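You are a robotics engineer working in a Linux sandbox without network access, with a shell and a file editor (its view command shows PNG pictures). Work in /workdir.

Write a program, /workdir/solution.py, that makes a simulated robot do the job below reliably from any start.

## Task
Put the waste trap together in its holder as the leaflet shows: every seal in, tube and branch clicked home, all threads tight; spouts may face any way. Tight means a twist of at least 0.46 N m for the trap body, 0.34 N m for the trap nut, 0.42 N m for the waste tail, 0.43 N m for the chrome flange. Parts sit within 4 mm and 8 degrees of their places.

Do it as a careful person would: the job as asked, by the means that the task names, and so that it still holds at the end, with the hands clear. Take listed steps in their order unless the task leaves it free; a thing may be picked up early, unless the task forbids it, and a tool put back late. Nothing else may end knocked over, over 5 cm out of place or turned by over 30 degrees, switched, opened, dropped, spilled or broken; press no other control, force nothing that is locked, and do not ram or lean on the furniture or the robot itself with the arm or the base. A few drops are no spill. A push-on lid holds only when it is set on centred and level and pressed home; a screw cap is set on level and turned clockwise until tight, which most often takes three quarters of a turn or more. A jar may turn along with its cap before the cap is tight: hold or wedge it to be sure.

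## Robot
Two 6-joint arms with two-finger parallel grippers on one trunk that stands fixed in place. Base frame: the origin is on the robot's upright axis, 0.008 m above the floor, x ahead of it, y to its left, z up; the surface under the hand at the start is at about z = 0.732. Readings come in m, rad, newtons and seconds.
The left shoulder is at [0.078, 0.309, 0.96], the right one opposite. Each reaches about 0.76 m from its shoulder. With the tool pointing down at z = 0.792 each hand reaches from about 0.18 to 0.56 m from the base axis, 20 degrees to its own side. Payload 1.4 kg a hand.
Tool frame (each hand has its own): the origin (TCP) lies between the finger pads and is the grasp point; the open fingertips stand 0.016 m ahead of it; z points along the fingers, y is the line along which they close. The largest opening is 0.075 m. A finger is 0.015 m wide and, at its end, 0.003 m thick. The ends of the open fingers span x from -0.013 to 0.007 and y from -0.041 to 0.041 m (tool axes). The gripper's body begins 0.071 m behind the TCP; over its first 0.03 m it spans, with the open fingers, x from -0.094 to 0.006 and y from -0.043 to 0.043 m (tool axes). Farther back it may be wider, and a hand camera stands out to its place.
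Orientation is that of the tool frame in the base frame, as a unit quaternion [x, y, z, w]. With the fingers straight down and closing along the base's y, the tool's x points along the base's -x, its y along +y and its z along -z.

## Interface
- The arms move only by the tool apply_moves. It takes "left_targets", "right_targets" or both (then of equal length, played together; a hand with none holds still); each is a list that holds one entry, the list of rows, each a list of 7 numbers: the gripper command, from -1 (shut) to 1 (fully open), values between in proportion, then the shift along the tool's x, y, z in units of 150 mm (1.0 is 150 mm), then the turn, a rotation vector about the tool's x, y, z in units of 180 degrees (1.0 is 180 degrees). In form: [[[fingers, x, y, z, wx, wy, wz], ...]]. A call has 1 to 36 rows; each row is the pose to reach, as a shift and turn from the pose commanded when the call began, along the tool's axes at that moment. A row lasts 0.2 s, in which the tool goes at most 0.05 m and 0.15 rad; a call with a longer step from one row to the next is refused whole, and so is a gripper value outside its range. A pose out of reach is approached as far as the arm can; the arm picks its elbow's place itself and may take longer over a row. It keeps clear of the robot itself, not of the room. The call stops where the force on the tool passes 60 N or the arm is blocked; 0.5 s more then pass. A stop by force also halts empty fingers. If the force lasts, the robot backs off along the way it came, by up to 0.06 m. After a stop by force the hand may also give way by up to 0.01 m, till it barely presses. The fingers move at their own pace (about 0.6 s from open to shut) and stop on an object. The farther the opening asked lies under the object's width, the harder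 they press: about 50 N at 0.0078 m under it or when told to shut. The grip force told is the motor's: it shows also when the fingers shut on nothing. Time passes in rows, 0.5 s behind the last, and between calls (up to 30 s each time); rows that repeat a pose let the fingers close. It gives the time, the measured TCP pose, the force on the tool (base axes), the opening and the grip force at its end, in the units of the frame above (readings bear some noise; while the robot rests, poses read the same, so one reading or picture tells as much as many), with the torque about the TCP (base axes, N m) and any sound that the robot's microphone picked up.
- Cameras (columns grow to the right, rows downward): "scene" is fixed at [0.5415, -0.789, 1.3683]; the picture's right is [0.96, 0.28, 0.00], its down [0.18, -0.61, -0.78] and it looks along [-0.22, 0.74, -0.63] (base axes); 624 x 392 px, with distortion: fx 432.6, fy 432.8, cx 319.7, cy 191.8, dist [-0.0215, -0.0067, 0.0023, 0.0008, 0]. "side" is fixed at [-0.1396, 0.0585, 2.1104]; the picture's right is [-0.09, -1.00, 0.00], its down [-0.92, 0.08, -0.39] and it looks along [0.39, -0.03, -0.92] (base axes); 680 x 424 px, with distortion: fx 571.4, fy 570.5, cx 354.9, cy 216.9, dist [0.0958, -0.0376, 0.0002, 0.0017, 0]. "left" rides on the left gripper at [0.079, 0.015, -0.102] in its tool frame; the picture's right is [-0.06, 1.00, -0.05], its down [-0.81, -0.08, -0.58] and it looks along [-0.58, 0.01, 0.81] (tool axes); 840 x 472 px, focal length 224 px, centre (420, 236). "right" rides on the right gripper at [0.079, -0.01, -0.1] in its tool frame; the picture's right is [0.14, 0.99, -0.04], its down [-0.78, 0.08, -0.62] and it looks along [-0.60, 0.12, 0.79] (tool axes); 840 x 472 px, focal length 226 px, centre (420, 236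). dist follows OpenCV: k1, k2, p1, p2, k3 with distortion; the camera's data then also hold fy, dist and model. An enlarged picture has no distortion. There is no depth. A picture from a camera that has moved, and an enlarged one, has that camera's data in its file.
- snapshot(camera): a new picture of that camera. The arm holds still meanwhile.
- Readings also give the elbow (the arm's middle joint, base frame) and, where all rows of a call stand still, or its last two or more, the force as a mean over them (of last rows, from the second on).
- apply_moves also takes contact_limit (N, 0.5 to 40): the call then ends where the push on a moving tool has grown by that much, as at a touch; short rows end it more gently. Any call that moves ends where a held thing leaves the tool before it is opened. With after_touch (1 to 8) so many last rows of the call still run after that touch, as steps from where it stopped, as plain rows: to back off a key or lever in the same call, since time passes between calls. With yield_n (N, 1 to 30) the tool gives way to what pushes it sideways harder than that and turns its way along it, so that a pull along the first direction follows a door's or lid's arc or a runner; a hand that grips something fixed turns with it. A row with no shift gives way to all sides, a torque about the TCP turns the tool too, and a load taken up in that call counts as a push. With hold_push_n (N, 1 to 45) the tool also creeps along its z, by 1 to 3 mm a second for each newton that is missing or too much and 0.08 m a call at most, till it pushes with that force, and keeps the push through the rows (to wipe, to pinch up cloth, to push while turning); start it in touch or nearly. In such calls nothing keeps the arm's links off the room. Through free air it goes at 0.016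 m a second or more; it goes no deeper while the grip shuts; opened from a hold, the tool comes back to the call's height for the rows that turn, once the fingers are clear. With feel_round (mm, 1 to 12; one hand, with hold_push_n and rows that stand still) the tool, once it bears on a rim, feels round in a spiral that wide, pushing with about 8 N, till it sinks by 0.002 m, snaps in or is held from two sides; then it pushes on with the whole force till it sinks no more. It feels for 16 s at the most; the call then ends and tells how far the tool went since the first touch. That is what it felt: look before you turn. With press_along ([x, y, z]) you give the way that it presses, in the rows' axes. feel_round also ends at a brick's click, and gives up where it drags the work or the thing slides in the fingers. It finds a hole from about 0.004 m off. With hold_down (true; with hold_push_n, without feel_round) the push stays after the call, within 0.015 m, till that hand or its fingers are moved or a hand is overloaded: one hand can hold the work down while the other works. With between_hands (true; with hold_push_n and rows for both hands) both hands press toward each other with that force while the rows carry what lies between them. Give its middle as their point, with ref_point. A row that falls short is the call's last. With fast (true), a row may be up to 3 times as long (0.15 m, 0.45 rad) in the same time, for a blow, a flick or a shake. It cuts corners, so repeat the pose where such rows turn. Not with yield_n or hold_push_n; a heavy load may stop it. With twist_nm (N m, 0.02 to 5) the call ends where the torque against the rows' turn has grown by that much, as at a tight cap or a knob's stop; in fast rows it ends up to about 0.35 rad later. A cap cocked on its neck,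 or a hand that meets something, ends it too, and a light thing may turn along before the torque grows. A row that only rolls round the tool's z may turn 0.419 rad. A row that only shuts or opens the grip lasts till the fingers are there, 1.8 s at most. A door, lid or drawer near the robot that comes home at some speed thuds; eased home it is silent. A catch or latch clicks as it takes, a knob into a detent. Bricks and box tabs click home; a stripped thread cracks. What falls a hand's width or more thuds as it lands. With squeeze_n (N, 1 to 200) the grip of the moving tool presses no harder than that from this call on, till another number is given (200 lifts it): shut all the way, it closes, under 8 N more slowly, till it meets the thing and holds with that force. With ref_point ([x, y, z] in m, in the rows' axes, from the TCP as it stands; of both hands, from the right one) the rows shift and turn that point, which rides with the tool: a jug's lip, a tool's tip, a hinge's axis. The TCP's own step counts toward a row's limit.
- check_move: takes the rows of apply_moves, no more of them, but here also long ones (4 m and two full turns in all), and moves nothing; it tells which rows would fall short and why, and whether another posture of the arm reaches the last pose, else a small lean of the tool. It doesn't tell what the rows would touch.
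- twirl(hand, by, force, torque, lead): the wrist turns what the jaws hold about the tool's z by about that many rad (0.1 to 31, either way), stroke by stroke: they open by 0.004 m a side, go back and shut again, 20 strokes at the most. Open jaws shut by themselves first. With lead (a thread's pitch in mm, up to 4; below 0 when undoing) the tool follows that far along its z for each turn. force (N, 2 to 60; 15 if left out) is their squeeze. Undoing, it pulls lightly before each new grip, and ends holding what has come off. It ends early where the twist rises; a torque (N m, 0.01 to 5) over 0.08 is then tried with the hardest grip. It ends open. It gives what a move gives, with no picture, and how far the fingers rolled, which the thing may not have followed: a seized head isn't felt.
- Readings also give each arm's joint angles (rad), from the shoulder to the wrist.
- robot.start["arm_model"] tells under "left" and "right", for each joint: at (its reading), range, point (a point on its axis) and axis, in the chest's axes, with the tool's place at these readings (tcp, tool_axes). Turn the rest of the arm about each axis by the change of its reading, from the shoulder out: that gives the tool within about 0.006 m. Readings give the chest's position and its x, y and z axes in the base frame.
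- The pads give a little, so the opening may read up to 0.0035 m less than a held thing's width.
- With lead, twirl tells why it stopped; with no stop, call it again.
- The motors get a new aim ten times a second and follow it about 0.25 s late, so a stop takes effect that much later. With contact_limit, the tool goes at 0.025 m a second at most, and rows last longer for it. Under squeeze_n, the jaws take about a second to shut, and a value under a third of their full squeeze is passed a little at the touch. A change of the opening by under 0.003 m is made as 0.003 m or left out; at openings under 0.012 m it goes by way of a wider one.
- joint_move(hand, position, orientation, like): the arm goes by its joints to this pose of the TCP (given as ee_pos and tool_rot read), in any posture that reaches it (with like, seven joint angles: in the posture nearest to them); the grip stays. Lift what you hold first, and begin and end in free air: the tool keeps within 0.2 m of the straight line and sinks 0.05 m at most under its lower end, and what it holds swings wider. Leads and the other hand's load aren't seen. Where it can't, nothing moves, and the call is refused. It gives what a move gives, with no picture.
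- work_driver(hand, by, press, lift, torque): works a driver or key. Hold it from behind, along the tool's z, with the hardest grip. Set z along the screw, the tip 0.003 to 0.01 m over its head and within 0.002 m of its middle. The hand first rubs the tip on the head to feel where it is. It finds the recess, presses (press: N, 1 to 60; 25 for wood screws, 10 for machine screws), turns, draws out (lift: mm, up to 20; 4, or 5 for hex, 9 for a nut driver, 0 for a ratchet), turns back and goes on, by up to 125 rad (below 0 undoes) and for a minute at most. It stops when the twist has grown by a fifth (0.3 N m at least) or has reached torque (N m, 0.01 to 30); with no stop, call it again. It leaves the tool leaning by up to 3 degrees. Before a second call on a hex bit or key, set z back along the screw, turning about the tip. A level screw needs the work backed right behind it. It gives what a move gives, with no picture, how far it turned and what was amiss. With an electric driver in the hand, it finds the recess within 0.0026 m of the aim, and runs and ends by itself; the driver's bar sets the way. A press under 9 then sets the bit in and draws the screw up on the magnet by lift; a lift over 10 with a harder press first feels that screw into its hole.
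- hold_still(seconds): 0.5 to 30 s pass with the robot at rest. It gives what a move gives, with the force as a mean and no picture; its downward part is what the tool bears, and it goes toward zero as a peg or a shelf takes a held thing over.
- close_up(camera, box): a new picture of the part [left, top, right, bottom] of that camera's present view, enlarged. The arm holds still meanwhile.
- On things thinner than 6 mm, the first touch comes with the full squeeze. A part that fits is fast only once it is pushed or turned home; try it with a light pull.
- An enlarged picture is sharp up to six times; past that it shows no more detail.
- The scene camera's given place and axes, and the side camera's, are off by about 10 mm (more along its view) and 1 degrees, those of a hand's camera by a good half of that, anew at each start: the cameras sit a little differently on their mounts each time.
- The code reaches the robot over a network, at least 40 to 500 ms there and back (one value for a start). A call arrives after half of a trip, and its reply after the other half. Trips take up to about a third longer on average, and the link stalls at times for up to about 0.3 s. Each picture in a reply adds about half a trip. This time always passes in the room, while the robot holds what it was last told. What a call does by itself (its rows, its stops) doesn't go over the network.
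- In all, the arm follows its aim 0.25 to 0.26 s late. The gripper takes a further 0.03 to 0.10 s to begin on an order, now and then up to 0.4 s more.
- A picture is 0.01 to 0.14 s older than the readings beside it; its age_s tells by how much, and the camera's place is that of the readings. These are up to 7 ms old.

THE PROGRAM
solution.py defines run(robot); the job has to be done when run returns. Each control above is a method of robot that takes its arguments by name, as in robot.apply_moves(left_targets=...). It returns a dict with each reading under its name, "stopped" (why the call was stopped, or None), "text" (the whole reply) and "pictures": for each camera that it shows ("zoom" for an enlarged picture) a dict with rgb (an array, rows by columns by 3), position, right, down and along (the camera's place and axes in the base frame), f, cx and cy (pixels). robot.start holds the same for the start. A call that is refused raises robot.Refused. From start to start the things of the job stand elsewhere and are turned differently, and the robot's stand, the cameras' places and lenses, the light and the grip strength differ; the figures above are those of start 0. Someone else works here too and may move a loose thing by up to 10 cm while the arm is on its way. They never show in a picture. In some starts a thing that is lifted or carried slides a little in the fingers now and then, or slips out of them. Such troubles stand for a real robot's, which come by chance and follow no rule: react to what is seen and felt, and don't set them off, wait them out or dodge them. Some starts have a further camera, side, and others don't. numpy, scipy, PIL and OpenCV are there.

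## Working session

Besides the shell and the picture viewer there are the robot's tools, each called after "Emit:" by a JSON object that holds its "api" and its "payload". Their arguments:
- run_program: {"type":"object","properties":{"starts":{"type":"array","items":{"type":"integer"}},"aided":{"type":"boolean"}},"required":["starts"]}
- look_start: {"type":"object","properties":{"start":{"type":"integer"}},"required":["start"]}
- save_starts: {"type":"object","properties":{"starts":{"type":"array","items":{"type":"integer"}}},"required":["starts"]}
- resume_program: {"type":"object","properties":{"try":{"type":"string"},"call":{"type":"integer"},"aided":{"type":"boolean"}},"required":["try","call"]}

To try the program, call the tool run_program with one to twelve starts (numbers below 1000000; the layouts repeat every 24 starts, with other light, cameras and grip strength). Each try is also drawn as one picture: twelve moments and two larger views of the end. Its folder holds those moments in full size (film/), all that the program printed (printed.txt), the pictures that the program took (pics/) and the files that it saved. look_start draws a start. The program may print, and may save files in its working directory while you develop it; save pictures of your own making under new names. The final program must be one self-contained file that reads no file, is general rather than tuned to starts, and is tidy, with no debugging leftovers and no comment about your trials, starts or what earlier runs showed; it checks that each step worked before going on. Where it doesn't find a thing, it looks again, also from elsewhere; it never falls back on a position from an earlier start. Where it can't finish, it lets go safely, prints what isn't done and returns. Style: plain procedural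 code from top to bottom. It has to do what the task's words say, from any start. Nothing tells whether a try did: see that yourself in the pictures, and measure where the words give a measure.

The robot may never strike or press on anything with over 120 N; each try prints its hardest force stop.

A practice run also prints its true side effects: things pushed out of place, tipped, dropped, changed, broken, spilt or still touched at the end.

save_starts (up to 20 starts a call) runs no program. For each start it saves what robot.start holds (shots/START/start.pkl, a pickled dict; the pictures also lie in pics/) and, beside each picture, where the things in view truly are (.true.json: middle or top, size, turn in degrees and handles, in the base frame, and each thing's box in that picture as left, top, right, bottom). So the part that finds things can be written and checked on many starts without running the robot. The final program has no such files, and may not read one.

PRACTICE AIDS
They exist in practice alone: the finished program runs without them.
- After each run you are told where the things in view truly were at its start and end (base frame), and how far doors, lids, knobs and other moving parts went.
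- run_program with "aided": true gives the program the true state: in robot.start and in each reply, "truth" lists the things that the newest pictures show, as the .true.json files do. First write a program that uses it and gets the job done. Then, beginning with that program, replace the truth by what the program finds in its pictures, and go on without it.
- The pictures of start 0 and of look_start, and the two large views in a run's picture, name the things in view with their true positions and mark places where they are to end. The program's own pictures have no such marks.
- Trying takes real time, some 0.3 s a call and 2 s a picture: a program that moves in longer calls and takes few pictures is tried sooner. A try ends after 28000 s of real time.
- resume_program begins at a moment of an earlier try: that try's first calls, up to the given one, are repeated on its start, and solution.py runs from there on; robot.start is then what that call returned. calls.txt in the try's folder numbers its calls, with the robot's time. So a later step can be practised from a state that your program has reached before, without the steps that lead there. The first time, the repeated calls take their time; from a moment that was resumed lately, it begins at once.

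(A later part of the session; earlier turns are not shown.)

```bash
cd /workdir && cat src/d_shape.py src/e_fit.py src/f_cal.py
```

```text
# ---------------------------------------------------------------- the parts

def ring(inner, outer, height):
    return [(inner, 0), (outer, 0), (outer, height), (inner, height)]


# Half sections of the parts, (radius, height) in mm.
SECTIONS = {
    "trap cup": [(0, 18), (29.6, 18), (29.6, 36), (25.3, 36), (25.3, 52), (21.9, 52), (21.9, 19), (0, 19)],
    "black cup seal": ring(26.0, 29.6, 4),
    "trap body": [(26.2, 0), (29.4, 0), (29.4, 14.6), (27.6, 14.6), (27.6, 45.9), (22.5, 51), (20.65, 51), (20.65, 65),
                  (16.35, 65), (16.35, 29)],
    "dip tube": ring(13.3, 16, 70),
    "red pipe seal": ring(16.6, 20, 5),
    "yellow slip ring": ring(16.5, 20, 4),
    "trap nut": [(21.3, 0), (25.4, 0), (25.4, 22), (23.4, 24), (16.45, 24), (16.45, 20.8), (21.3, 20.8)],
    "hose branch": [(16.6, 0), (20.6, 0), (20.6, 37.9), (25.5, 37.9), (25.5, 41), (20.7, 41), (20.7, 56), (13.3, 56),
                    (13.3, 20)],
    "blue washer": ring(21.25, 25.5, 4),
    "waste tail": [(21.4, 0), (25.4, 0), (25.4, 19), (19.4, 19), (19.4, 42), (16.25, 42), (16.25, 15), (21.4, 15)],
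    "overflow collar": ring(19.95, 25.5, 20),
    "orange sink seal": ring(20.15, 27, 6),
    "chrome flange": [(12.85, 0), (15.4, 0), (15.4, 20), (29, 20), (29, 26.5), (27.4, 28), (16, 28), (12.85, 24.9)],
    "basin stopper": [(0, 0), (11.4, 0), (11.4, 9.8), (19, 9.8), (19, 12.8), (16.5, 14.9), (7.5, 14.9), (7.5, 25.9),
                      (5.9, 27.5), (0, 27.5)],
}

# Spouts: height of the centre line, radius, reach from the part's axis.
SPOUTS = {"trap body": (30 * MM, 14 * MM, 52 * MM), "hose branch": (20 * MM, 10 * MM, 48 * MM),
          "overflow collar": (10 * MM, 7.5 * MM, 45 * MM)}
# The thin rings are laid out on wooden bars.
RINGS = ("black cup seal", "red pipe seal", "yellow slip ring", "blue washer", "orange sink seal")
BAR_HEIGHT = 8 * MM
# Tints (see tint) and their spreads; the parts not listed are white.
WHITE = (0, -0.03, 5.3), (0.15, 0.18, 0.55)
GREY = (0, 0, 4.9), (0.15, 0.18, 0.42)
BLACK = (-0.1, -0.08, 3.7), (0.36, 0.3, 0.55)
TINTS = {"black cup seal": BLACK, "basin stopper": BLACK, "dip tube": GREY, "overflow collar": GREY,
         "chrome flange": ((0, -0.05, 5.1), (0.22, 0.28, 0.9)), "red pipe seal": ((1.0, -0.3, 4.3), (0.33, 0.6, 0.6)),
         "orange sink seal": ((0.5, -0.9, 5.05), (0.17, 0.7, 0.5)), "yellow slip ring": ((0.06, -0.8, 5.35), (0.13, 0.45, 0.5)),
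         "blue washer": ((-0.65, 0.5, 4.8), (0.4, 0.25, 0.6))}
BOARD_HALF = np.array([0.1725, 0.38])
# In the leaflet's order: the part over or into whose rim each one goes, and how far under that rim its foot ends, in mm.
SEATS = {"black cup seal": ("trap cup", 16), "trap body": ("trap cup", 12.5), "dip tube": ("trap body", 26.5),
         "red pipe seal": ("dip tube", 43.5), "yellow slip ring": ("dip tube", 38.5), "trap nut": ("dip tube", 54),
         "hose branch": ("dip tube", 16), "blue washer": ("hose branch", 15.5), "waste tail": ("hose branch", 12),
         "overflow collar": ("waste tail", 23), "orange sink seal": ("waste tail", 3), "chrome flange": ("waste tail", 17),
         "basin stopper": ("chrome flange", 10)}
# The radius, in mm, at which each part meets that rim.
BORES = {"black cup seal": 26, "trap body": 26.2, "dip tube": 16, "red pipe seal": 16.6, "yellow slip ring": 16.5, "trap nut": 16.5,
         "hose branch": 16.6, "blue washer": 21.3, "waste tail": 21.4, "overflow collar": 20, "orange sink seal": 20.2,
         "chrome flange": 15.4, "basin stopper": 11.4}
GOES_INSIDE = ("dip tube", "chrome flange", "basin stopper")
CLICKS = ("dip tube", "hose branch")
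TIGHT = {"trap body": 0.46, "trap nut": 0.34, "waste tail": 0.42, "chrome flange": 0.43}
MOUTHS = {"trap nut": 20.8 * MM}  # height of the edge that meets the rim, where this is not the foot


def section(name):
    return np.array(SECTIONS[name], float) * MM


def height_of(name):
    return section(name)[:, 1].max()


def radius_of(name):
    return section(name)[:, 0].max()


def solid(name, foot, axis=UP):
    return dict(name=name, foot=np.array(foot, float), axis=np.array(axis, float), spout=np.zeros(3))


def middle_of(part):
    return part["foot"] + part["axis"] * height_of(part["name"]) / 2


def across_axes(axis):
    first = unit(np.cross(axis, [0.6, 0.8, 0.0] if abs(axis[2]) > 0.5 else UP))
    return first, np.cross(axis, first)


def box_around(part, margin):
    first, second = across_axes(part["axis"])
    angles = np.arange(8)[:, None] * np.pi / 4
    rim = (radius_of(part["name"]) + margin) * (np.cos(angles) * first + np.sin(angles) * second)
    return part["foot"] + np.r_[rim - margin * part["axis"], rim + (height_of(part["name"]) + margin) * part["axis"]]


def cylinders_of(part):
    """Cylinders (foot, axis, radius, length) that enclose a part and its spout."""
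    shapes = [(part["foot"], part["axis"], radius_of(part["name"]), height_of(part["name"]))]
    if part["spout"].any():
        height, radius, reach = SPOUTS[part["name"]]
        shapes.append((part["foot"] + height * part["axis"] + 0.02 * part["spout"], part["spout"], radius, reach - 0.02))
    return shapes


def cylinder_distance(points, foot, axis, radius, length):
    offset = points - foot
    along = offset @ axis
    out = np.sqrt(np.maximum(np.einsum("...i,...i", offset, offset) - along ** 2, 0)) - radius
    beyond = np.abs(along - length / 2) - length / 2
    return np.hypot(np.maximum(out, 0), np.maximum(beyond, 0)) + np.minimum(np.maximum(out, beyond), 0)


# ---------------------------------------------------------------- fitting a part's edges to a picture

def inside_part(part, points):
    filled = world.setdefault("filled", {})
    if part["name"] not in filled:
        corners = np.int32(np.round(section(part["name"]) / (0.1 * MM)))
        filled[part["name"]] = cv2.erode(cv2.fillPoly(np.zeros((800, 400), np.uint8), [corners + 2], 1), np.ones((5, 5))) > 0
    offset = points - part["foot"]
    height = offset @ part["axis"]
    radius = np.sqrt(np.maximum((offset ** 2).sum(-1) - height ** 2, 0))
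    return filled[part["name"]][np.clip(height * 1e4 + 2.5, 0, 799).astype(int), np.clip(radius * 1e4 + 2.5, 5, 399).astype(int)]


def behind_hand(view, points):
    position, axes, _ = arm_at(view["hand"], view["q"])
    start = (points - position) @ axes
    way = (view["place"] - position) @ axes - start
    half = view["gap"] / 2
    pieces = [[(0, -side, 0, -half), (0, side, 0.35, half + 0.009), (1, 0, 0, 0.008), (0, 0, 1, 0.017), (-1, 0, 1, 0.019)]
              for side in (-1, 1)]
    pieces.append([(0, 0, 1, -0.055), (1, 0, 0, 0.014), (0, 1, 0, 0.07), (0, -1, 0, 0.07), (-1, 0, 0, 0.1)])
    hidden = np.zeros(len(points), bool)
    for planes in map(np.array, pieces):
        slope = way @ planes[:, :3].T
        meet = (planes[:, 3] - start @ planes[:, :3].T) / np.where(np.abs(slope) < 1e-9, 1e-9, slope)
        hidden |= np.where(slope < 0, meet, 0).max(1) < np.where(slope >= 0, meet, 1).min(1)
    return hidden


def in_picture(view, points, border=3):
    pixels = project(view, points)
    return ((pixels > border) & (pixels < np.array(view["rgb"].shape[1::-1]) - 1 - border)).all(-1)


def visible_edges(part, view, others=(), spacing=1.5 * MM):
    """Points on the part's rims and flanks that the view can show, and the edges' directions there."""
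    corners, axis = section(part["name"]), part["axis"]
    eye = view["place"] - part["foot"]
    toward = unit(eye - (eye @ axis) * axis)
    sideways, points, directions = np.cross(axis, toward), [], []
    for (radius, height), (next_radius, next_height) in zip(corners, np.roll(corners, -1, axis=0)):
        if radius > 0:
            angles = np.linspace(0, 2 * np.pi, int(2 * np.pi * radius / spacing), endpoint=False)[:, None]
            points.append(height * axis + radius * (np.cos(angles) * toward + np.sin(angles) * sideways))
            directions.append(np.cos(angles) * sideways - np.sin(angles) * toward)
        if radius == next_radius > 0 and next_height - height > 2.5 * MM and eye @ toward > 1.5 * radius:
            heights = np.arange(height + spacing / 4, next_height, spacing / 2)[:, None]
            cos = radius / (eye @ toward)
            for side in (-1, 1):
                points.append(heights * axis + radius * (cos * toward + side * np.sqrt(1 - cos ** 2) * sideways))
                directions.append(axis + 0 * heights)
    points, directions = part["foot"] + np.concatenate(points), np.concatenate(directions)
    keep = in_picture(view, points) & ~behind_hand(view, points)
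    points, directions = points[keep], directions[keep]
    lengths = np.r_[np.arange(0.5, 12, 0.7), np.arange(12, 90, 1.5)][:, None, None] * MM
    sight = points + lengths * unit(view["place"] - points)
    keep = ~np.any([inside_part(thing, sight).any(0) for thing in (part, *others)], axis=0)
    return points[keep], directions[keep]


def edge_normals(view, points, directions):
    along = unit(project(view, points + 0.1 * MM * directions) - project(view, points))
    return along[..., ::-1] * [1, -1]


def edge_tensor(rgb, blur):
    """Products of the colour gradients, (xx, xy, yy) per pixel, in units of the picture's grain."""
    smooth = cv2.GaussianBlur(np.float32(rgb), (0, 0), blur)
    dx, dy = cv2.Scharr(smooth, -1, 1, 0) / 32, cv2.Scharr(smooth, -1, 0, 1) / 32
    tensor = np.stack([(dx * dx).sum(-1), (dx * dy).sum(-1), (dy * dy).sum(-1)], -1)
    return tensor / np.float32(4 * np.median(tensor[::3, ::3, 0] + tensor[::3, ::3, 2]) + 2.0)


def edge_strength(tensor, normals):
    x, y = normals[..., 0], normals[..., 1]
    across = tensor[..., 0] * x * x + 2 * tensor[..., 1] * x * y + tensor[..., 2] * y * y
    along = tensor[..., 0] + tensor[..., 2] - across
    return np.maximum(np.sqrt(np.maximum(across, 0)) - 1.5 * np.sqrt(np.maximum(along, 0)), 0)


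def nearest_edges(view, pixels, normals, reach):
    """For each point, how many pixels along its normal the likeliest edge lies, and how clear that is."""
    if "tensor" not in view:
        view["tensor"] = edge_tensor(view["rgb"], 0.9)
    steps = np.arange(-np.ceil(reach) - 1, np.ceil(reach) + 1.5, 0.5)
    spots = np.float32(pixels[:, None] + steps[:, None] * normals[:, None])
    strength = edge_strength(cv2.remap(view["tensor"], spots, None, cv2.INTER_LINEAR), normals[:, None])
    before, here, after = strength[:, :-2], strength[:, 1:-1], strength[:, 2:]
    clear = np.where((here >= before) & (here > after), here / (here + 2), 0)
    rows, best = np.arange(len(pixels)), (clear * np.exp(-0.7 * (steps[1:-1] / reach) ** 2)).argmax(1)
    before, here, after = before[rows, best], here[rows, best], after[rows, best]
    return steps[1:-1][best] + 0.25 * np.clip((after - before) / np.maximum(2 * here - before - after, 1e-6), -1, 1), clear[rows, best]


def pixels_per_metre(view, point):
    return view["f"] / ((point - view["place"]) @ view["axes"][:, 2])


def moved(part, shift, rotation=np.zeros(3), pivot=None):
    pivot, matrix = middle_of(part) if pivot is None else pivot, turn(rotation)
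    return dict(part, foot=pivot + shift + matrix @ (part["foot"] - pivot), axis=matrix @ part["axis"], spout=matrix @ part["spout"])


def edge_maps(view, shrink):
    """For twelve directions, how much clearer than its surroundings an edge is at each pixel of the shrunk picture."""
    small = cv2.resize(view["rgb"], None, fx=shrink, fy=shrink, interpolation=cv2.INTER_AREA)
    tensor, maps = edge_tensor(small, 0.8), []
    for angle in np.arange(12) * np.pi / 12:
        strength = edge_strength(tensor, np.float32([np.cos(angle), np.sin(angle)]))
        strength = strength / (strength + 2)
        maps.append(cv2.GaussianBlur(strength, (0, 0), 0.8) - cv2.GaussianBlur(strength, (0, 0), 5))
    return maps


def direction_bins(view, points, directions):
    normals = edge_normals(view, points, directions)
    return np.round(np.arctan2(normals[..., 1], normals[..., 0]) * 12 / np.pi).astype(int) % 12


def rough_shift(view, points, directions, sideways, depth):
    """The shift of some edges, within the limits across and along the view, that best covers the picture's edges."""
    if len(points) < 10:
        return np.zeros(3)
    centre = points.mean(0)
    shrink = min(1.0, 2000 / pixels_per_metre(view, centre))
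    reach = int(sideways * shrink * pixels_per_metre(view, centre)) + 1
    maps = [np.pad(one, reach + 40) for one in edge_maps(view, shrink)]
    last_pixel = np.array(maps[0].shape[::-1]) - 2 * reach - 1
    bins, offsets = direction_bins(view, points, directions), np.arange(-reach, reach + 1)
    likely = 1 - 0.2 * (offsets[:, None] ** 2 + offsets ** 2) / reach ** 2
    line, best = unit(centre - view["place"]), (-np.inf, np.zeros(3))
    for farther in np.linspace(-depth, depth, 2 * int(depth / (0.012 * np.linalg.norm(centre - view["place"]))) + 3):
        pixels = np.round((project(view, points + farther * line) + 0.5) * shrink - 0.5).astype(int) + 40
        total = np.zeros_like(likely)
        for (column, row), direction in zip(np.clip(pixels, 0, last_pixel), bins):
            total += maps[direction][row:row + len(offsets), column:column + len(offsets)]
        total *= likely * (1 - 0.1 * (farther / depth) ** 2)
        row, column = np.unravel_index(total.argmax(), total.shape)
        if total.max() > best[0]:
            there = centre + farther * line
            across = view["axes"][:, :2] @ offsets[[column, row]] / (shrink * pixels_per_metre(view, there))
            best = (total.max(), farther * line + across)
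    return best[1]


def fit_edges(sightings, pivot, shift_spread, tilt_spread, reaches=(1.5, 1.0, 0.7, 0.5, 0.4)):
    """Shift and turn about the pivot that bring edges (view, points, directions) onto those in the pictures.

    The third result is the share of the edges that were found.
    """
    spread, total = np.r_[np.broadcast_to(shift_spread, 3), np.broadcast_to(tilt_spread, 3)], np.zeros(6)
    sightings = [sighting for sighting in sightings if len(sighting[1]) >= 10]
    if not sightings:
        return total[:3], total[3:], 0.0
    for reach in reaches:
        matrix, slopes, misses, weights = turn(total[3:]), [], [], []
        for view, points, directions in sightings:
            levers, scale = (points - pivot) @ matrix.T, pixels_per_metre(view, pivot)
            points = pivot + total[:3] + levers
            pixels, normals = project(view, points), edge_normals(view, points, directions @ matrix.T)
            miss, clear = nearest_edges(view, pixels, normals, max(reach * MM * scale, 1.0 + reach))
            slope = np.transpose([((project(view, points + 1e-5 * e) - pixels) * normals).sum(1) * 1e5 for e in np.eye(3)])
            blur = max(0.35 * reach * MM * scale, 0.5)
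            slopes.append(np.c_[slope, np.cross(levers, slope)] / blur)
            misses.append(miss / blur)
            weights.append(clear)
        slopes, misses, weights, step = np.concatenate(slopes), np.concatenate(misses), np.concatenate(weights), np.zeros(6)
        for _ in range(4):
            weighted = slopes * (0.3 * weights / (1 + (misses - slopes @ step) ** 2) ** 2)[:, None]
            step = np.linalg.solve(weighted.T @ slopes + np.diag(spread ** -2.0), weighted.T @ misses - total / spread ** 2)
        total += step
    return total[:3], total[3:], float(np.mean(np.minimum(2 * weights, 1) * (np.abs(misses - slopes @ step) < 1.5)))


def group_edges(parts, view, others, spacing=1.5 * MM):
    edges = [visible_edges(part, view, [p for p in (*parts, *others) if p is not part], spacing) for part in parts]
    return np.concatenate([e[0] for e in edges]), np.concatenate([e[1] for e in edges])


def refine(parts, views, others=(), shift_spread=5 * MM, tilt_spread=0.5 * DEG, **options):
    """Move a rigid group of parts onto the edges in the views. Returns it and the share of its edges that were found."""
    pivot = middle_of(parts[-1])
    sightings = [(view, *group_edges(parts, view, others)) for view in views]
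    shift, rotation, share = fit_edges(sightings, pivot, shift_spread, tilt_spread, **options)
    return [moved(part, shift, rotation, pivot) for part in parts], share


def measure(parts, view, others=(), sideways=8 * MM, depth=8 * MM, tilt_spread=0.5 * DEG):
    """Find a rigid group of parts near where it is expected in a view."""
    shift = rough_shift(view, *group_edges(parts, view, others, 2 * MM), sideways, depth)
    return refine([moved(part, shift) for part in parts], [view], others, tilt_spread=tilt_spread)


# ---------------------------------------------------------------- self-calibration

# Poses from which the left hand looks over the board: x, y, z, azimuth, lean. The right hand mirrors them.
SURVEY_POSES = [(0.33, 0.33, 0.96, 5, 0), (0.40, 0.36, 0.93, 80, -25), (0.47, 0.20, 0.93, 45, 25),
                (0.38, 0.10, 0.91, 55, -15), (0.27, 0.12, 0.90, -15, 0), (0.41, 0.03, 0.91, -30, 10),
                (0.52, 0.15, 0.97, -25, 30), (0.50, 0.10, 0.90, 10, 50), (0.43, 0.20, 0.91, -110, -20), (0.50, 0.36, 0.93, -60, 20)]
PARK = np.array([0.9, -0.1, 1.75, 1.3, 0.0, 0.0])
# An arm's fit: six joint offsets (degrees), its camera's shift (mm) and turn (degrees), and the sag of three joints.
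FIT_SPREAD = np.array([2.0] * 6 + [0.3] * 3 + [0.6] * 3 + [0.6] * 3)
FINGER_OUTLINE = np.array([(6.6, 16.3, -31.3), (6.4, 7.6, -10.3), (6.6, 2.4, 16.3), (5.6, 0, 16.5), (-6.3, 0, 15.8),
                           (-31, 0.8, -12)]) * MM


def park_joints(hand):
    return PARK * [SIDE[hand], 1, 1, 1, 1, 1]


def survey_joints(hand, pose):
    x, y, z, azimuth, lean = pose
    return joints_for(hand, np.array([x, y * SIDE[hand], z]), tool_axes(azimuth * SIDE[hand] * DEG, lean * DEG))


def clear_of_hand(view):
    """A mask of the pixels that do not show the camera's own hand."""
    position, axes, _ = arm_at(view["hand"], view["q"])
    outline = np.array([[0.007, 0.05, 0.025], [0.01, 0.075, -0.06], [0.01, 0.075, -0.14]])
    outline = project(view, position + np.r_[outline, outline[::-1] * [1, -1, 1]] @ axes.T)
    return cv2.fillPoly(np.ones(view["rgb"].shape[:2], np.uint8), [np.int32(outline)], 0)


def features(view):
    gray, mask = cv2.cvtColor(view["rgb"], cv2.COLOR_RGB2GRAY), clear_of_hand(view)
    points, codes = cv2.SIFT_create(2000, contrastThreshold=0.015, enable_precise_upscale=True).detectAndCompute(gray, mask)
    flat = (np.array([point.pt for point in points]) - view["centre"]) / view["f"]
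    return np.c_[flat, np.ones(len(flat))], np.sqrt(codes / codes.sum(1, keepdims=True))


def shared_features(views):
    """Pairs of sight lines, in their cameras' axes, that two views have of one spot."""
    found, pairs = [features(view) for view in views], []
    for i, (lines_i, codes_i) in enumerate(found):
        for j, (lines_j, codes_j) in enumerate(found[:i]):
            distance = 2 - 2 * codes_i @ codes_j.T
            best, (first, second) = distance.argmin(1), np.partition(distance, 1, axis=1)[:, :2].T
            good = (first < 0.62 * second) & (distance.argmin(0)[best] == np.arange(len(best)))
            a, b = lines_i[good], lines_j[best[good]]
            near = np.abs(miss_angles(views[i], views[j], unit(a), unit(b))) < 9 * DEG
            if near.sum() < 20:
                continue
            _, agree = cv2.findEssentialMat(a[near, :2], b[near, :2], np.eye(3), cv2.RANSAC, 0.999, 1.2 / views[i]["f"])
            if agree is not None and agree.sum() >= 15:
                chosen = np.flatnonzero(near)[agree.ravel() > 0]
                chosen = chosen[::1 + len(chosen) // 80]
                pairs.append((i, j, unit(a[chosen]), unit(b[chosen])))
    return pairs


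def miss_angles(one, other, a, b):
    """By what angle sight lines of two views miss each other."""
    base, a, b = unit(other["place"] - one["place"]), a @ one["axes"].T, b @ other["axes"].T
    normal_a, normal_b = np.cross(base, a), np.cross(base, b)
    return (normal_a * b).sum(1) / np.sqrt((normal_a ** 2).sum(1) + (normal_b ** 2).sum(1) + 1e-3)


def robust_fit(residuals, start, spread, scales, step=1e-3):
    """Gauss-Newton with a prior about the start and a Cauchy loss whose scale shrinks."""
    values = np.array(start, float)
    for scale in scales:
        now = residuals(values)
        slopes = np.transpose([(residuals(values + step * e) - now) / step for e in np.eye(len(values))])
        weighted = slopes / (1 + (now / scale) ** 2)[:, None]
        values = values - np.linalg.solve(weighted.T @ slopes + np.diag(spread ** -2.0),
                                          weighted.T @ now + (values - start) / spread ** 2)
    return values


def finger_edges(hand, q, gap):
    position, axes, _ = arm_at(hand, q)
    sides = np.diff(FINGER_OUTLINE, axis=0)
    counts = np.ceil(np.linalg.norm(sides, axis=1) / (1.4 * MM)).astype(int)
    shares = np.concatenate([(np.arange(count) + 0.5) / count for count in counts])[:, None]
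    directions = np.repeat(sides, counts, axis=0)
    points = np.repeat(FINGER_OUTLINE[:-1], counts, axis=0) + shares * directions + [0, gap / 2, 0]
    return position + np.r_[points, points * [1, -1, 1]] @ axes.T, unit(np.r_[directions, directions * [1, -1, 1]]) @ axes.T


def finger_mask(view):
    mask = np.zeros(view["rgb"].shape[:2], np.uint8)
    for finger in np.split(project(view, finger_edges(view["hand"], view["q"], view["gap"])[0]), 2):
        cv2.fillConvexPoly(mask, cv2.convexHull(np.int32(finger)), 1)
    return cv2.dilate(mask, np.ones((9, 9))) > 0


def calibrate_mount(view):
    """Find where a camera sits on its hand from the fingers' outline in its picture."""
    hand = view["hand"]
    position, axes, _ = arm_at(hand, view["q"])
    points, directions = finger_edges(hand, view["q"], view["gap"])
    rough = rough_shift(view, points, directions, 22 * MM, 20 * MM)
    shift, _, share = fit_edges([(view, points + rough, directions)], position + rough, 5 * MM, 0.6 * DEG)
    if share > 0.6:
        world[hand]["fit"][6:9] -= (rough + shift) @ axes / MM
    return share > 0.6


def calibrate(views):
    """Fit both arms' joint errors and camera mounts so that the sight lines of all views meet."""
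    pairs = shared_features(views)

    def residuals(values):
        for view in views:
            locate_camera(view, values.reshape(2, -1)[HANDS.index(view["hand"])])
        return np.concatenate([miss_angles(views[i], views[j], a, b) for i, j, a, b in pairs]) / (0.25 * DEG)

    values = robust_fit(residuals, np.concatenate([world[hand]["fit"] for hand in HANDS]), np.tile(FIT_SPREAD, 2), [10, 5, 3, 2, 1, 0.7, 0.5, 0.5])
    for hand, fit in zip(HANDS, values.reshape(2, -1)):
        world[hand]["fit"] = fit
    return np.median(np.abs(residuals(values)))
```

```bash
cd /workdir && cat src/g_find.py src/i_survey.py
```

```text
# ---------------------------------------------------------------- finding the board and the parts

CELL = 1.5 * MM
WORK_AREA = np.array([[0.14, -0.58], [0.84, 0.62]])


def cell_places(area, z=0.0):
    x, y = (np.arange(low, high, CELL, dtype=np.float32) for low, high in area.T)
    return np.stack(np.broadcast_arrays(x[:, None], y, np.float32(z)), -1)


def from_above(view, picture, area, z):
    """A picture laid onto the level plane at height z, as cells of the area (rows along x)."""
    steps = np.array([[0, CELL, 0], [CELL, 0, 0], [*area[0], z] - view["place"]]) @ view["axes"]
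    lens = np.array([[view["f"], 0, view["centre"][0]], [0, view["f"], view["centre"][1]], [0, 0, 1]])
    size = [len(np.arange(low, high, CELL)) for low, high in area.T[::-1]]
    return cv2.warpPerspective(picture, lens @ steps.T, size, flags=cv2.INTER_LINEAR | cv2.WARP_INVERSE_MAP,
                               borderMode=cv2.BORDER_REPLICATE)


def view_weights(views, area, z):
    """How much each view counts for each cell: near and steep views count most."""
    weights = []
    for view in views:
        sight = cell_places(area, z) - np.float32(view["place"])
        distance = np.linalg.norm(sight, axis=-1)
        shown = from_above(view, np.pad(clear_of_hand(view)[4:-4, 4:-4], 4), area, z) * (sight @ view["axes"][:, 2] > 0)
        weights.append(shown * (sight[..., 2] / distance) ** 2 * np.minimum(0.25 / distance, 1))
    return np.float32(weights / (np.sum(weights, axis=0) + 0.05))


def greenness(view):
    red, green, blue = np.moveaxis(cv2.GaussianBlur(np.float32(view["rgb"]), (0, 0), 0.7), -1, 0)
    return np.clip((np.log((green + 10) / (red + 10)) - 0.24) / 0.12, 0, 1) * (green > 0.85 * blue)


def green_share(views, area, z):
    """For each cell at height z, the share of the views that see the green board behind it."""
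    return sum(weight * from_above(view, greenness(view), area, z) for view, weight in zip(views, view_weights(views, area, z)))


def level_edges(views, weights, area, z):
    """The edges on which the views agree at height z, as cosine and sine of their doubled direction."""
    total = 0
    for view, weight in zip(views, weights):
        flat = cv2.GaussianBlur(np.float32(from_above(view, view["rgb"], area, z)), (0, 0), 0.6)
        dx, dy = cv2.Scharr(flat, -1, 0, 1), cv2.Scharr(flat, -1, 1, 0)
        xx, xy, yy = (np.einsum("ijk,ijk->ij", a, b) for a, b in ((dx, dx), (dx, dy), (dy, dy)))
        total = total + np.stack([xx - yy, 2 * xy]) * (weight / (xx + yy + (32 * 14) ** 2))
    return total


def open_rims(name, flipped):
    """Radius, height and visible share of the rims that a standing part shows from above."""
    corners = section(name)
    ways = heading(np.arange(12) * np.pi / 6) * 0.6 + UP * (-0.8 if flipped else 0.8)
    sight = (corners @ [[1, 0, 0], [0, 0, 1]])[:, None] + np.arange(0.5, 60)[:, None, None, None] * MM * ways
    shares = 1 - inside_part(solid(name, np.zeros(3)), sight).any(0).mean(1)
    return [(radius, height_of(name) - height if flipped else height, share)
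            for (radius, height), share in zip(corners, shares) if radius > 5 * MM and share > 0.3]


def standing_scores(views, area, feet, flipped=False):
    """For each (name, height of its lower end), a map of how well its rims fit the edges about each cell."""
    weights, levels = view_weights(views, area, feet[0][1] + 0.03), {}
    x, y = np.mgrid[-22:23, -22:23] * CELL
    for name, foot in feet:
        total, mass = 0, 0
        for radius, height, share in open_rims(name, flipped):
            level = round((foot + height) / (3 * MM))
            if level not in levels:
                levels[level] = level_edges(views, weights, area, level * 3 * MM)
            band = share * np.clip(1 - np.abs(np.hypot(x, y) - radius) / CELL, 0, 1)
            total += sum(cv2.filter2D(edges, -1, band * wave(2 * np.arctan2(y, x))) for edges, wave in zip(levels[level], (np.cos, np.sin)))
            mass += share * band.sum()
        yield total / np.float32(mass)


def peaks(score, area, count):
    """The places and values of a map's highest local maxima."""
    rows, columns = np.nonzero((score == cv2.dilate(score, np.ones((15, 15)))) & (score > 0))
    best = np.argsort(-score[rows, columns])[:count]
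    return [(area[0] + CELL * np.array([rows[i], columns[i]]), score[rows[i], columns[i]]) for i in best]


def board_outline(views, z):
    green = cv2.morphologyEx(np.uint8(green_share(views, WORK_AREA, z) > 0.35), cv2.MORPH_OPEN, np.ones((7, 7)))
    outline = max(cv2.findContours(green, cv2.RETR_EXTERNAL, cv2.CHAIN_APPROX_SIMPLE)[0], key=cv2.contourArea)
    return WORK_AREA[0] + CELL * cv2.boxPoints(cv2.minAreaRect(outline))[:, ::-1]


def find_board(views):
    """The board's middle, axes and height; the height is the one at which the seals on their bars are sharpest."""
    heights = np.arange(0.723, 0.785, 3 * MM)
    corners = board_outline(views, heights.mean())
    area = np.array([corners.min(0) - 0.05, corners.max(0) + 0.05])
    scores = [score.max() for score in standing_scores(views, area, [(name, z + BAR_HEIGHT) for z in heights for name in RINGS])]
    z = heights[ndimage.gaussian_filter1d(np.reshape(scores, (len(heights), -1)).sum(1), 1).argmax()]
    corners = board_outline(views, z)
    along = unit(np.r_[max(np.diff(corners, axis=0), key=np.linalg.norm), 0])
    along *= np.sign(along[1])
    world["board"] = dict(centre=np.r_[corners.mean(0), z], axes=np.transpose([np.cross(along, UP), along, UP]), area=area)


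def best_views(views, part, count):
    """The views that show a part from nearest by and most steeply."""
    def worth(view):
        sight, box = view["place"] - middle_of(part), box_around(part, 0)
        return np.mean(in_picture(view, box) & ~behind_hand(view, box)) ** 3 * sight[2] / (sight @ sight)

    return [view for view in sorted(views, key=worth, reverse=True)[:count] if worth(view) > 0.1]


def sample(view, picture, points, *more):
    pixels = np.clip(np.round(project(view, points)), 0, np.array(view["rgb"].shape[1::-1]) - 1).astype(int)
    return picture[(pixels[..., 1], pixels[..., 0], *more)]


def tint(colours):
    """Red against green, blue against green, and brightness, all as logarithms."""
    red, green, blue = np.moveaxis(np.log(np.float32(colours) + 10), -1, 0)
    return np.stack([np.clip(red - green, -1.0, 1.3), np.maximum(blue - green, -1.2), green], -1)


def likeness(name, colours):
    """From 0 to 1, how much the colours look like the part."""
    mean, spread = np.float32(TINTS.get(name, WHITE))
    return np.exp(-0.5 * (((tint(colours) - mean) / spread) ** 2).sum(-1))


def colour_match(name, views, points):
    return np.mean([likeness(name, sample(view, view["rgb"], points)) for view in views], axis=0)


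def points_within(part):
    cache = world.setdefault("within", {})
    if part["name"] not in cache:
        points = np.random.default_rng(0).uniform([-0.03, -0.03, 0], [0.03, 0.03, 0.07], (30000, 3))
        cache[part["name"]] = points[inside_part(solid(part["name"], np.zeros(3)), points)][:120]
    return part["foot"] + cache[part["name"]] @ [*across_axes(part["axis"]), part["axis"]]


def edge_match(part, views, shifts):
    """For each shift of a part, how well its edges cover those in the views."""
    total = np.zeros(len(shifts))
    for view in views:
        if "maps" not in view:
            view["maps"] = np.stack([np.int8(127 * one) for one in edge_maps(view, 1.0)], -1)
        points, directions = visible_edges(part, view, spacing=3 * MM)
        if len(points):
            total += sample(view, view["maps"], points + shifts[:, None], direction_bins(view, points, directions)).mean(1) / 127
    return total / len(views)


def judge(part, views, step=CELL):
    """Shift a guess to where it fits best, and score it by its rims, its other edges and its colour."""
    steps = step * np.arange(-3, 4)
    shifts = np.stack(np.meshgrid(steps, steps, [-2 * MM, 0, 2 * MM]), -1).reshape(-1, 3)
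    edges = edge_match(part, views, shifts)
    part = moved(part, shifts[edges.argmax()])
    colour = colour_match(part["name"], views, points_within(part)).mean()
    return dict(part, score=(part.get("rims", 3 * edges.max()) + 3 * edges.max()) * colour)


def board_height():
    return world["board"]["centre"][2]


def beyond_board(points):
    """How far points lie outside the board's outline; negative inside."""
    offset = (points - world["board"]["centre"]) @ world["board"]["axes"]
    return (np.abs(offset[..., :2]) - BOARD_HALF).max(-1)


def standing_guesses(feet, views, area, flipped=False):
    guesses = []
    for (name, z), scores in zip(feet, standing_scores(views, area, feet, flipped)):
        ranked = []
        for place, rims in peaks(scores, area, 40):
            guess = dict(solid(name, [*place, z + flipped * height_of(name)], -UP if flipped else UP), rims=rims)
            near = best_views(views, guess, 6)
            if near and beyond_board(guess["foot"]) < 0.04:
                ranked.append((rims * colour_match(name, near, points_within(guess)).mean(), guess, near))
        guesses += [judge(guess, near) for _, guess, near in sorted(ranked, key=lambda entry: -entry[0])[:6]]
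    return guesses


def lying_guesses(name, views, area, known):
    """Guesses for a part that lies on its side, where its colour shows and no known part is."""
    cells = cell_places(area, board_height() + radius_of(name))
    match = sum(weight * colour_match(name, [view], cells) for view, weight in zip(views, view_weights(views, area, cells[0, 0, 2])))
    match *= beyond_board(cells) < 0.03
    for shape in (shape for part in known for shape in cylinders_of(part)):
        match *= cylinder_distance(cells, *shape) > 3 * MM
    guesses = []
    for place, _ in peaks(cv2.GaussianBlur(np.float32(match), (0, 0), 8), area, 5):
        middle = np.r_[place, cells[0, 0, 2]]
        angles = np.arange(0, 180 if name == "dip tube" else 360, 12) * DEG
        tries = [solid(name, middle - axis * height_of(name) / 2, axis) for axis in heading(angles)]
        near = best_views(views, tries[0], 5)
        if near:
            best = max((judge(guess, near, 2 * CELL) for guess in tries), key=lambda guess: guess["score"])
            tries = [moved(best, along * best["axis"], UP * angle * DEG) for angle in (-8, -4, 0, 4, 8) for along in (-0.008, 0, 0.008)]
            guesses.append(max((judge(guess, near) for guess in tries), key=lambda guess: guess["score"]))
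    return guesses


def share_out(guesses, known):
    """Choose among the guesses so that each part has its own place and the scores add up highest."""
    def same_place(one, other):
        return np.linalg.norm((middle_of(one) - middle_of(other))[:2]) < 0.033

    sites, names = [], sorted({guess["name"] for guess in guesses})
    for guess in sorted(guesses, key=lambda guess: -guess["score"]):
        if not any(same_place(guess, part) for part in known):
            site = next((site for site in sites if same_place(guess, next(iter(site.values())))), None)
            if site is None:
                sites.append(site := {})
            site.setdefault(guess["name"], guess)
    scores = np.reshape([site[name]["score"] if name in site else 0 for site in sites for name in names], (len(sites), len(names)))
    return [sites[i][names[j]] for i, j in zip(*linear_sum_assignment(-scores)) if scores[i, j] > 0.08]


def with_spout(part, views):
    """Add the direction of a part's spout: the one in which all views show its colour."""
    views, (first, second) = best_views(views, part, 6), across_axes(part["axis"])
    if part["name"] not in SPOUTS or not views:
        return part
    height, radius, reach = SPOUTS[part["name"]]
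    angles = np.arange(0, 360, 5)[:, None] * DEG
    ways = np.cos(angles) * first + np.sin(angles) * second
    points = np.array([part["foot"] + far * ways + (height + up * radius) * part["axis"] + aside * radius * np.cross(part["axis"], ways)
                       for far in np.linspace(0.032, reach - 0.002, 5) for aside, up in ((0, 0), (-0.7, 0), (0.7, 0), (0, 0.7), (0, -0.7))])
    match = np.sort([colour_match(part["name"], [view], points) for view in views], axis=0)[:4].mean((0, 1))
    return dict(part, spout=ways[ndimage.gaussian_filter1d(match, 1, mode="wrap").argmax()])


def find_parts(views):
    area = world["board"]["area"]
    feet = [(name, board_height() + BAR_HEIGHT * (name in RINGS)) for name in SECTIONS if name != "dip tube"]
    parts = [with_spout(part, views) for part in share_out(standing_guesses(feet, views, area), [])]
    parts += share_out(lying_guesses("dip tube", views, area, parts), parts)
    world["parts"] = {part["name"]: part for part in parts}
    world["bars"] = [part for part in parts if part["name"] in RINGS]


# ---------------------------------------------------------------- the survey

def survey():
    """Look over the board with both hands, calibrate the arms from these pictures, and find the parts."""
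    views = []
    for hand in HANDS:
        go(hand, [park_joints(hand)], gap=0.05)
    for hand in HANDS:
        mounted = False
        for pose in SURVEY_POSES:
            go(hand, [survey_joints(hand, pose)], rest=2)
            views.append(look(hand))
            if not mounted:
                fingers = finger_edges(hand, true_joints(hand), 0.085)[0]
                mounted = calibrate_mount(look(hand, np.r_[fingers, fingers + 0.02 * true_pose(hand)[1][:, 2]]))
        go(hand, [park_joints(hand)])
    calibrate([locate_camera(view) for view in views])
    find_board(views)
    find_parts(views)
    board = world["board"]
    for hand in HANDS:
        for far in (0.11, -0.09):
            spot, taken = board["centre"] + board["axes"] @ [far, 0.32 * SIDE[hand], 0], []
            for _ in range(2):
                taken += view_from_above(hand, spot, taken)
            views += taken
    calibrate(views)
    find_board(views)
    find_parts(views)
    return views


def find_again(name, views, area):
    """Find a part that has been moved or has fallen, whichever way up it is now."""
    others = [part for other, part in world["parts"].items() if other != name]
    feet = [(name, board_height() + raised) for raised in ((0, BAR_HEIGHT) if name in RINGS else (0,))]
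    guesses = standing_guesses(feet, views, area)
    if name not in EITHER_WAY_UP:
        guesses += [dict(guess, score=0.9 * guess["score"]) for guess in standing_guesses(feet, views, area, flipped=True)]
    if name not in RINGS:
        guesses += [dict(guess, score=0.9 * guess["score"]) for guess in lying_guesses(name, views, area, others)]
    log('  guesses', [(r1(g['foot'], 1e3, 0), r1(g['axis']), round(float(g['score']), 2)) for g in sorted(guesses, key=lambda g: -g['score'])[:4]])
    return [with_spout(part, views) for part in share_out(guesses, others) if part["score"] > 0.2]


def search(name):
    """Look for a part, first round its last known place, then all over the board."""
    board, last = world["board"], world["parts"].pop(name, None)
    spots = [board["centre"] + board["axes"] @ [far, aside, 0] for aside in (-0.3, -0.15, 0.15, 0.3) for far in (-0.08, 0.09)]
    if last:
        spots = [np.r_[last["foot"][:2], board_height()], *sorted(spots, key=lambda spot: np.linalg.norm(spot - last["foot"]))]
    for spot in spots:
        hand, views = nearest_hand(spot), []
        for _ in range(3):
            views += view_from_above(hand, spot, views)
        dbg_views(views)
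        for part in find_again(name, views, np.array([spot[:2] - 0.15, spot[:2] + 0.15])) if views else []:
            world["parts"][name] = part
            world["missing"].discard(name)
            return
    raise RuntimeError(f"the {name} is nowhere to be seen")
```

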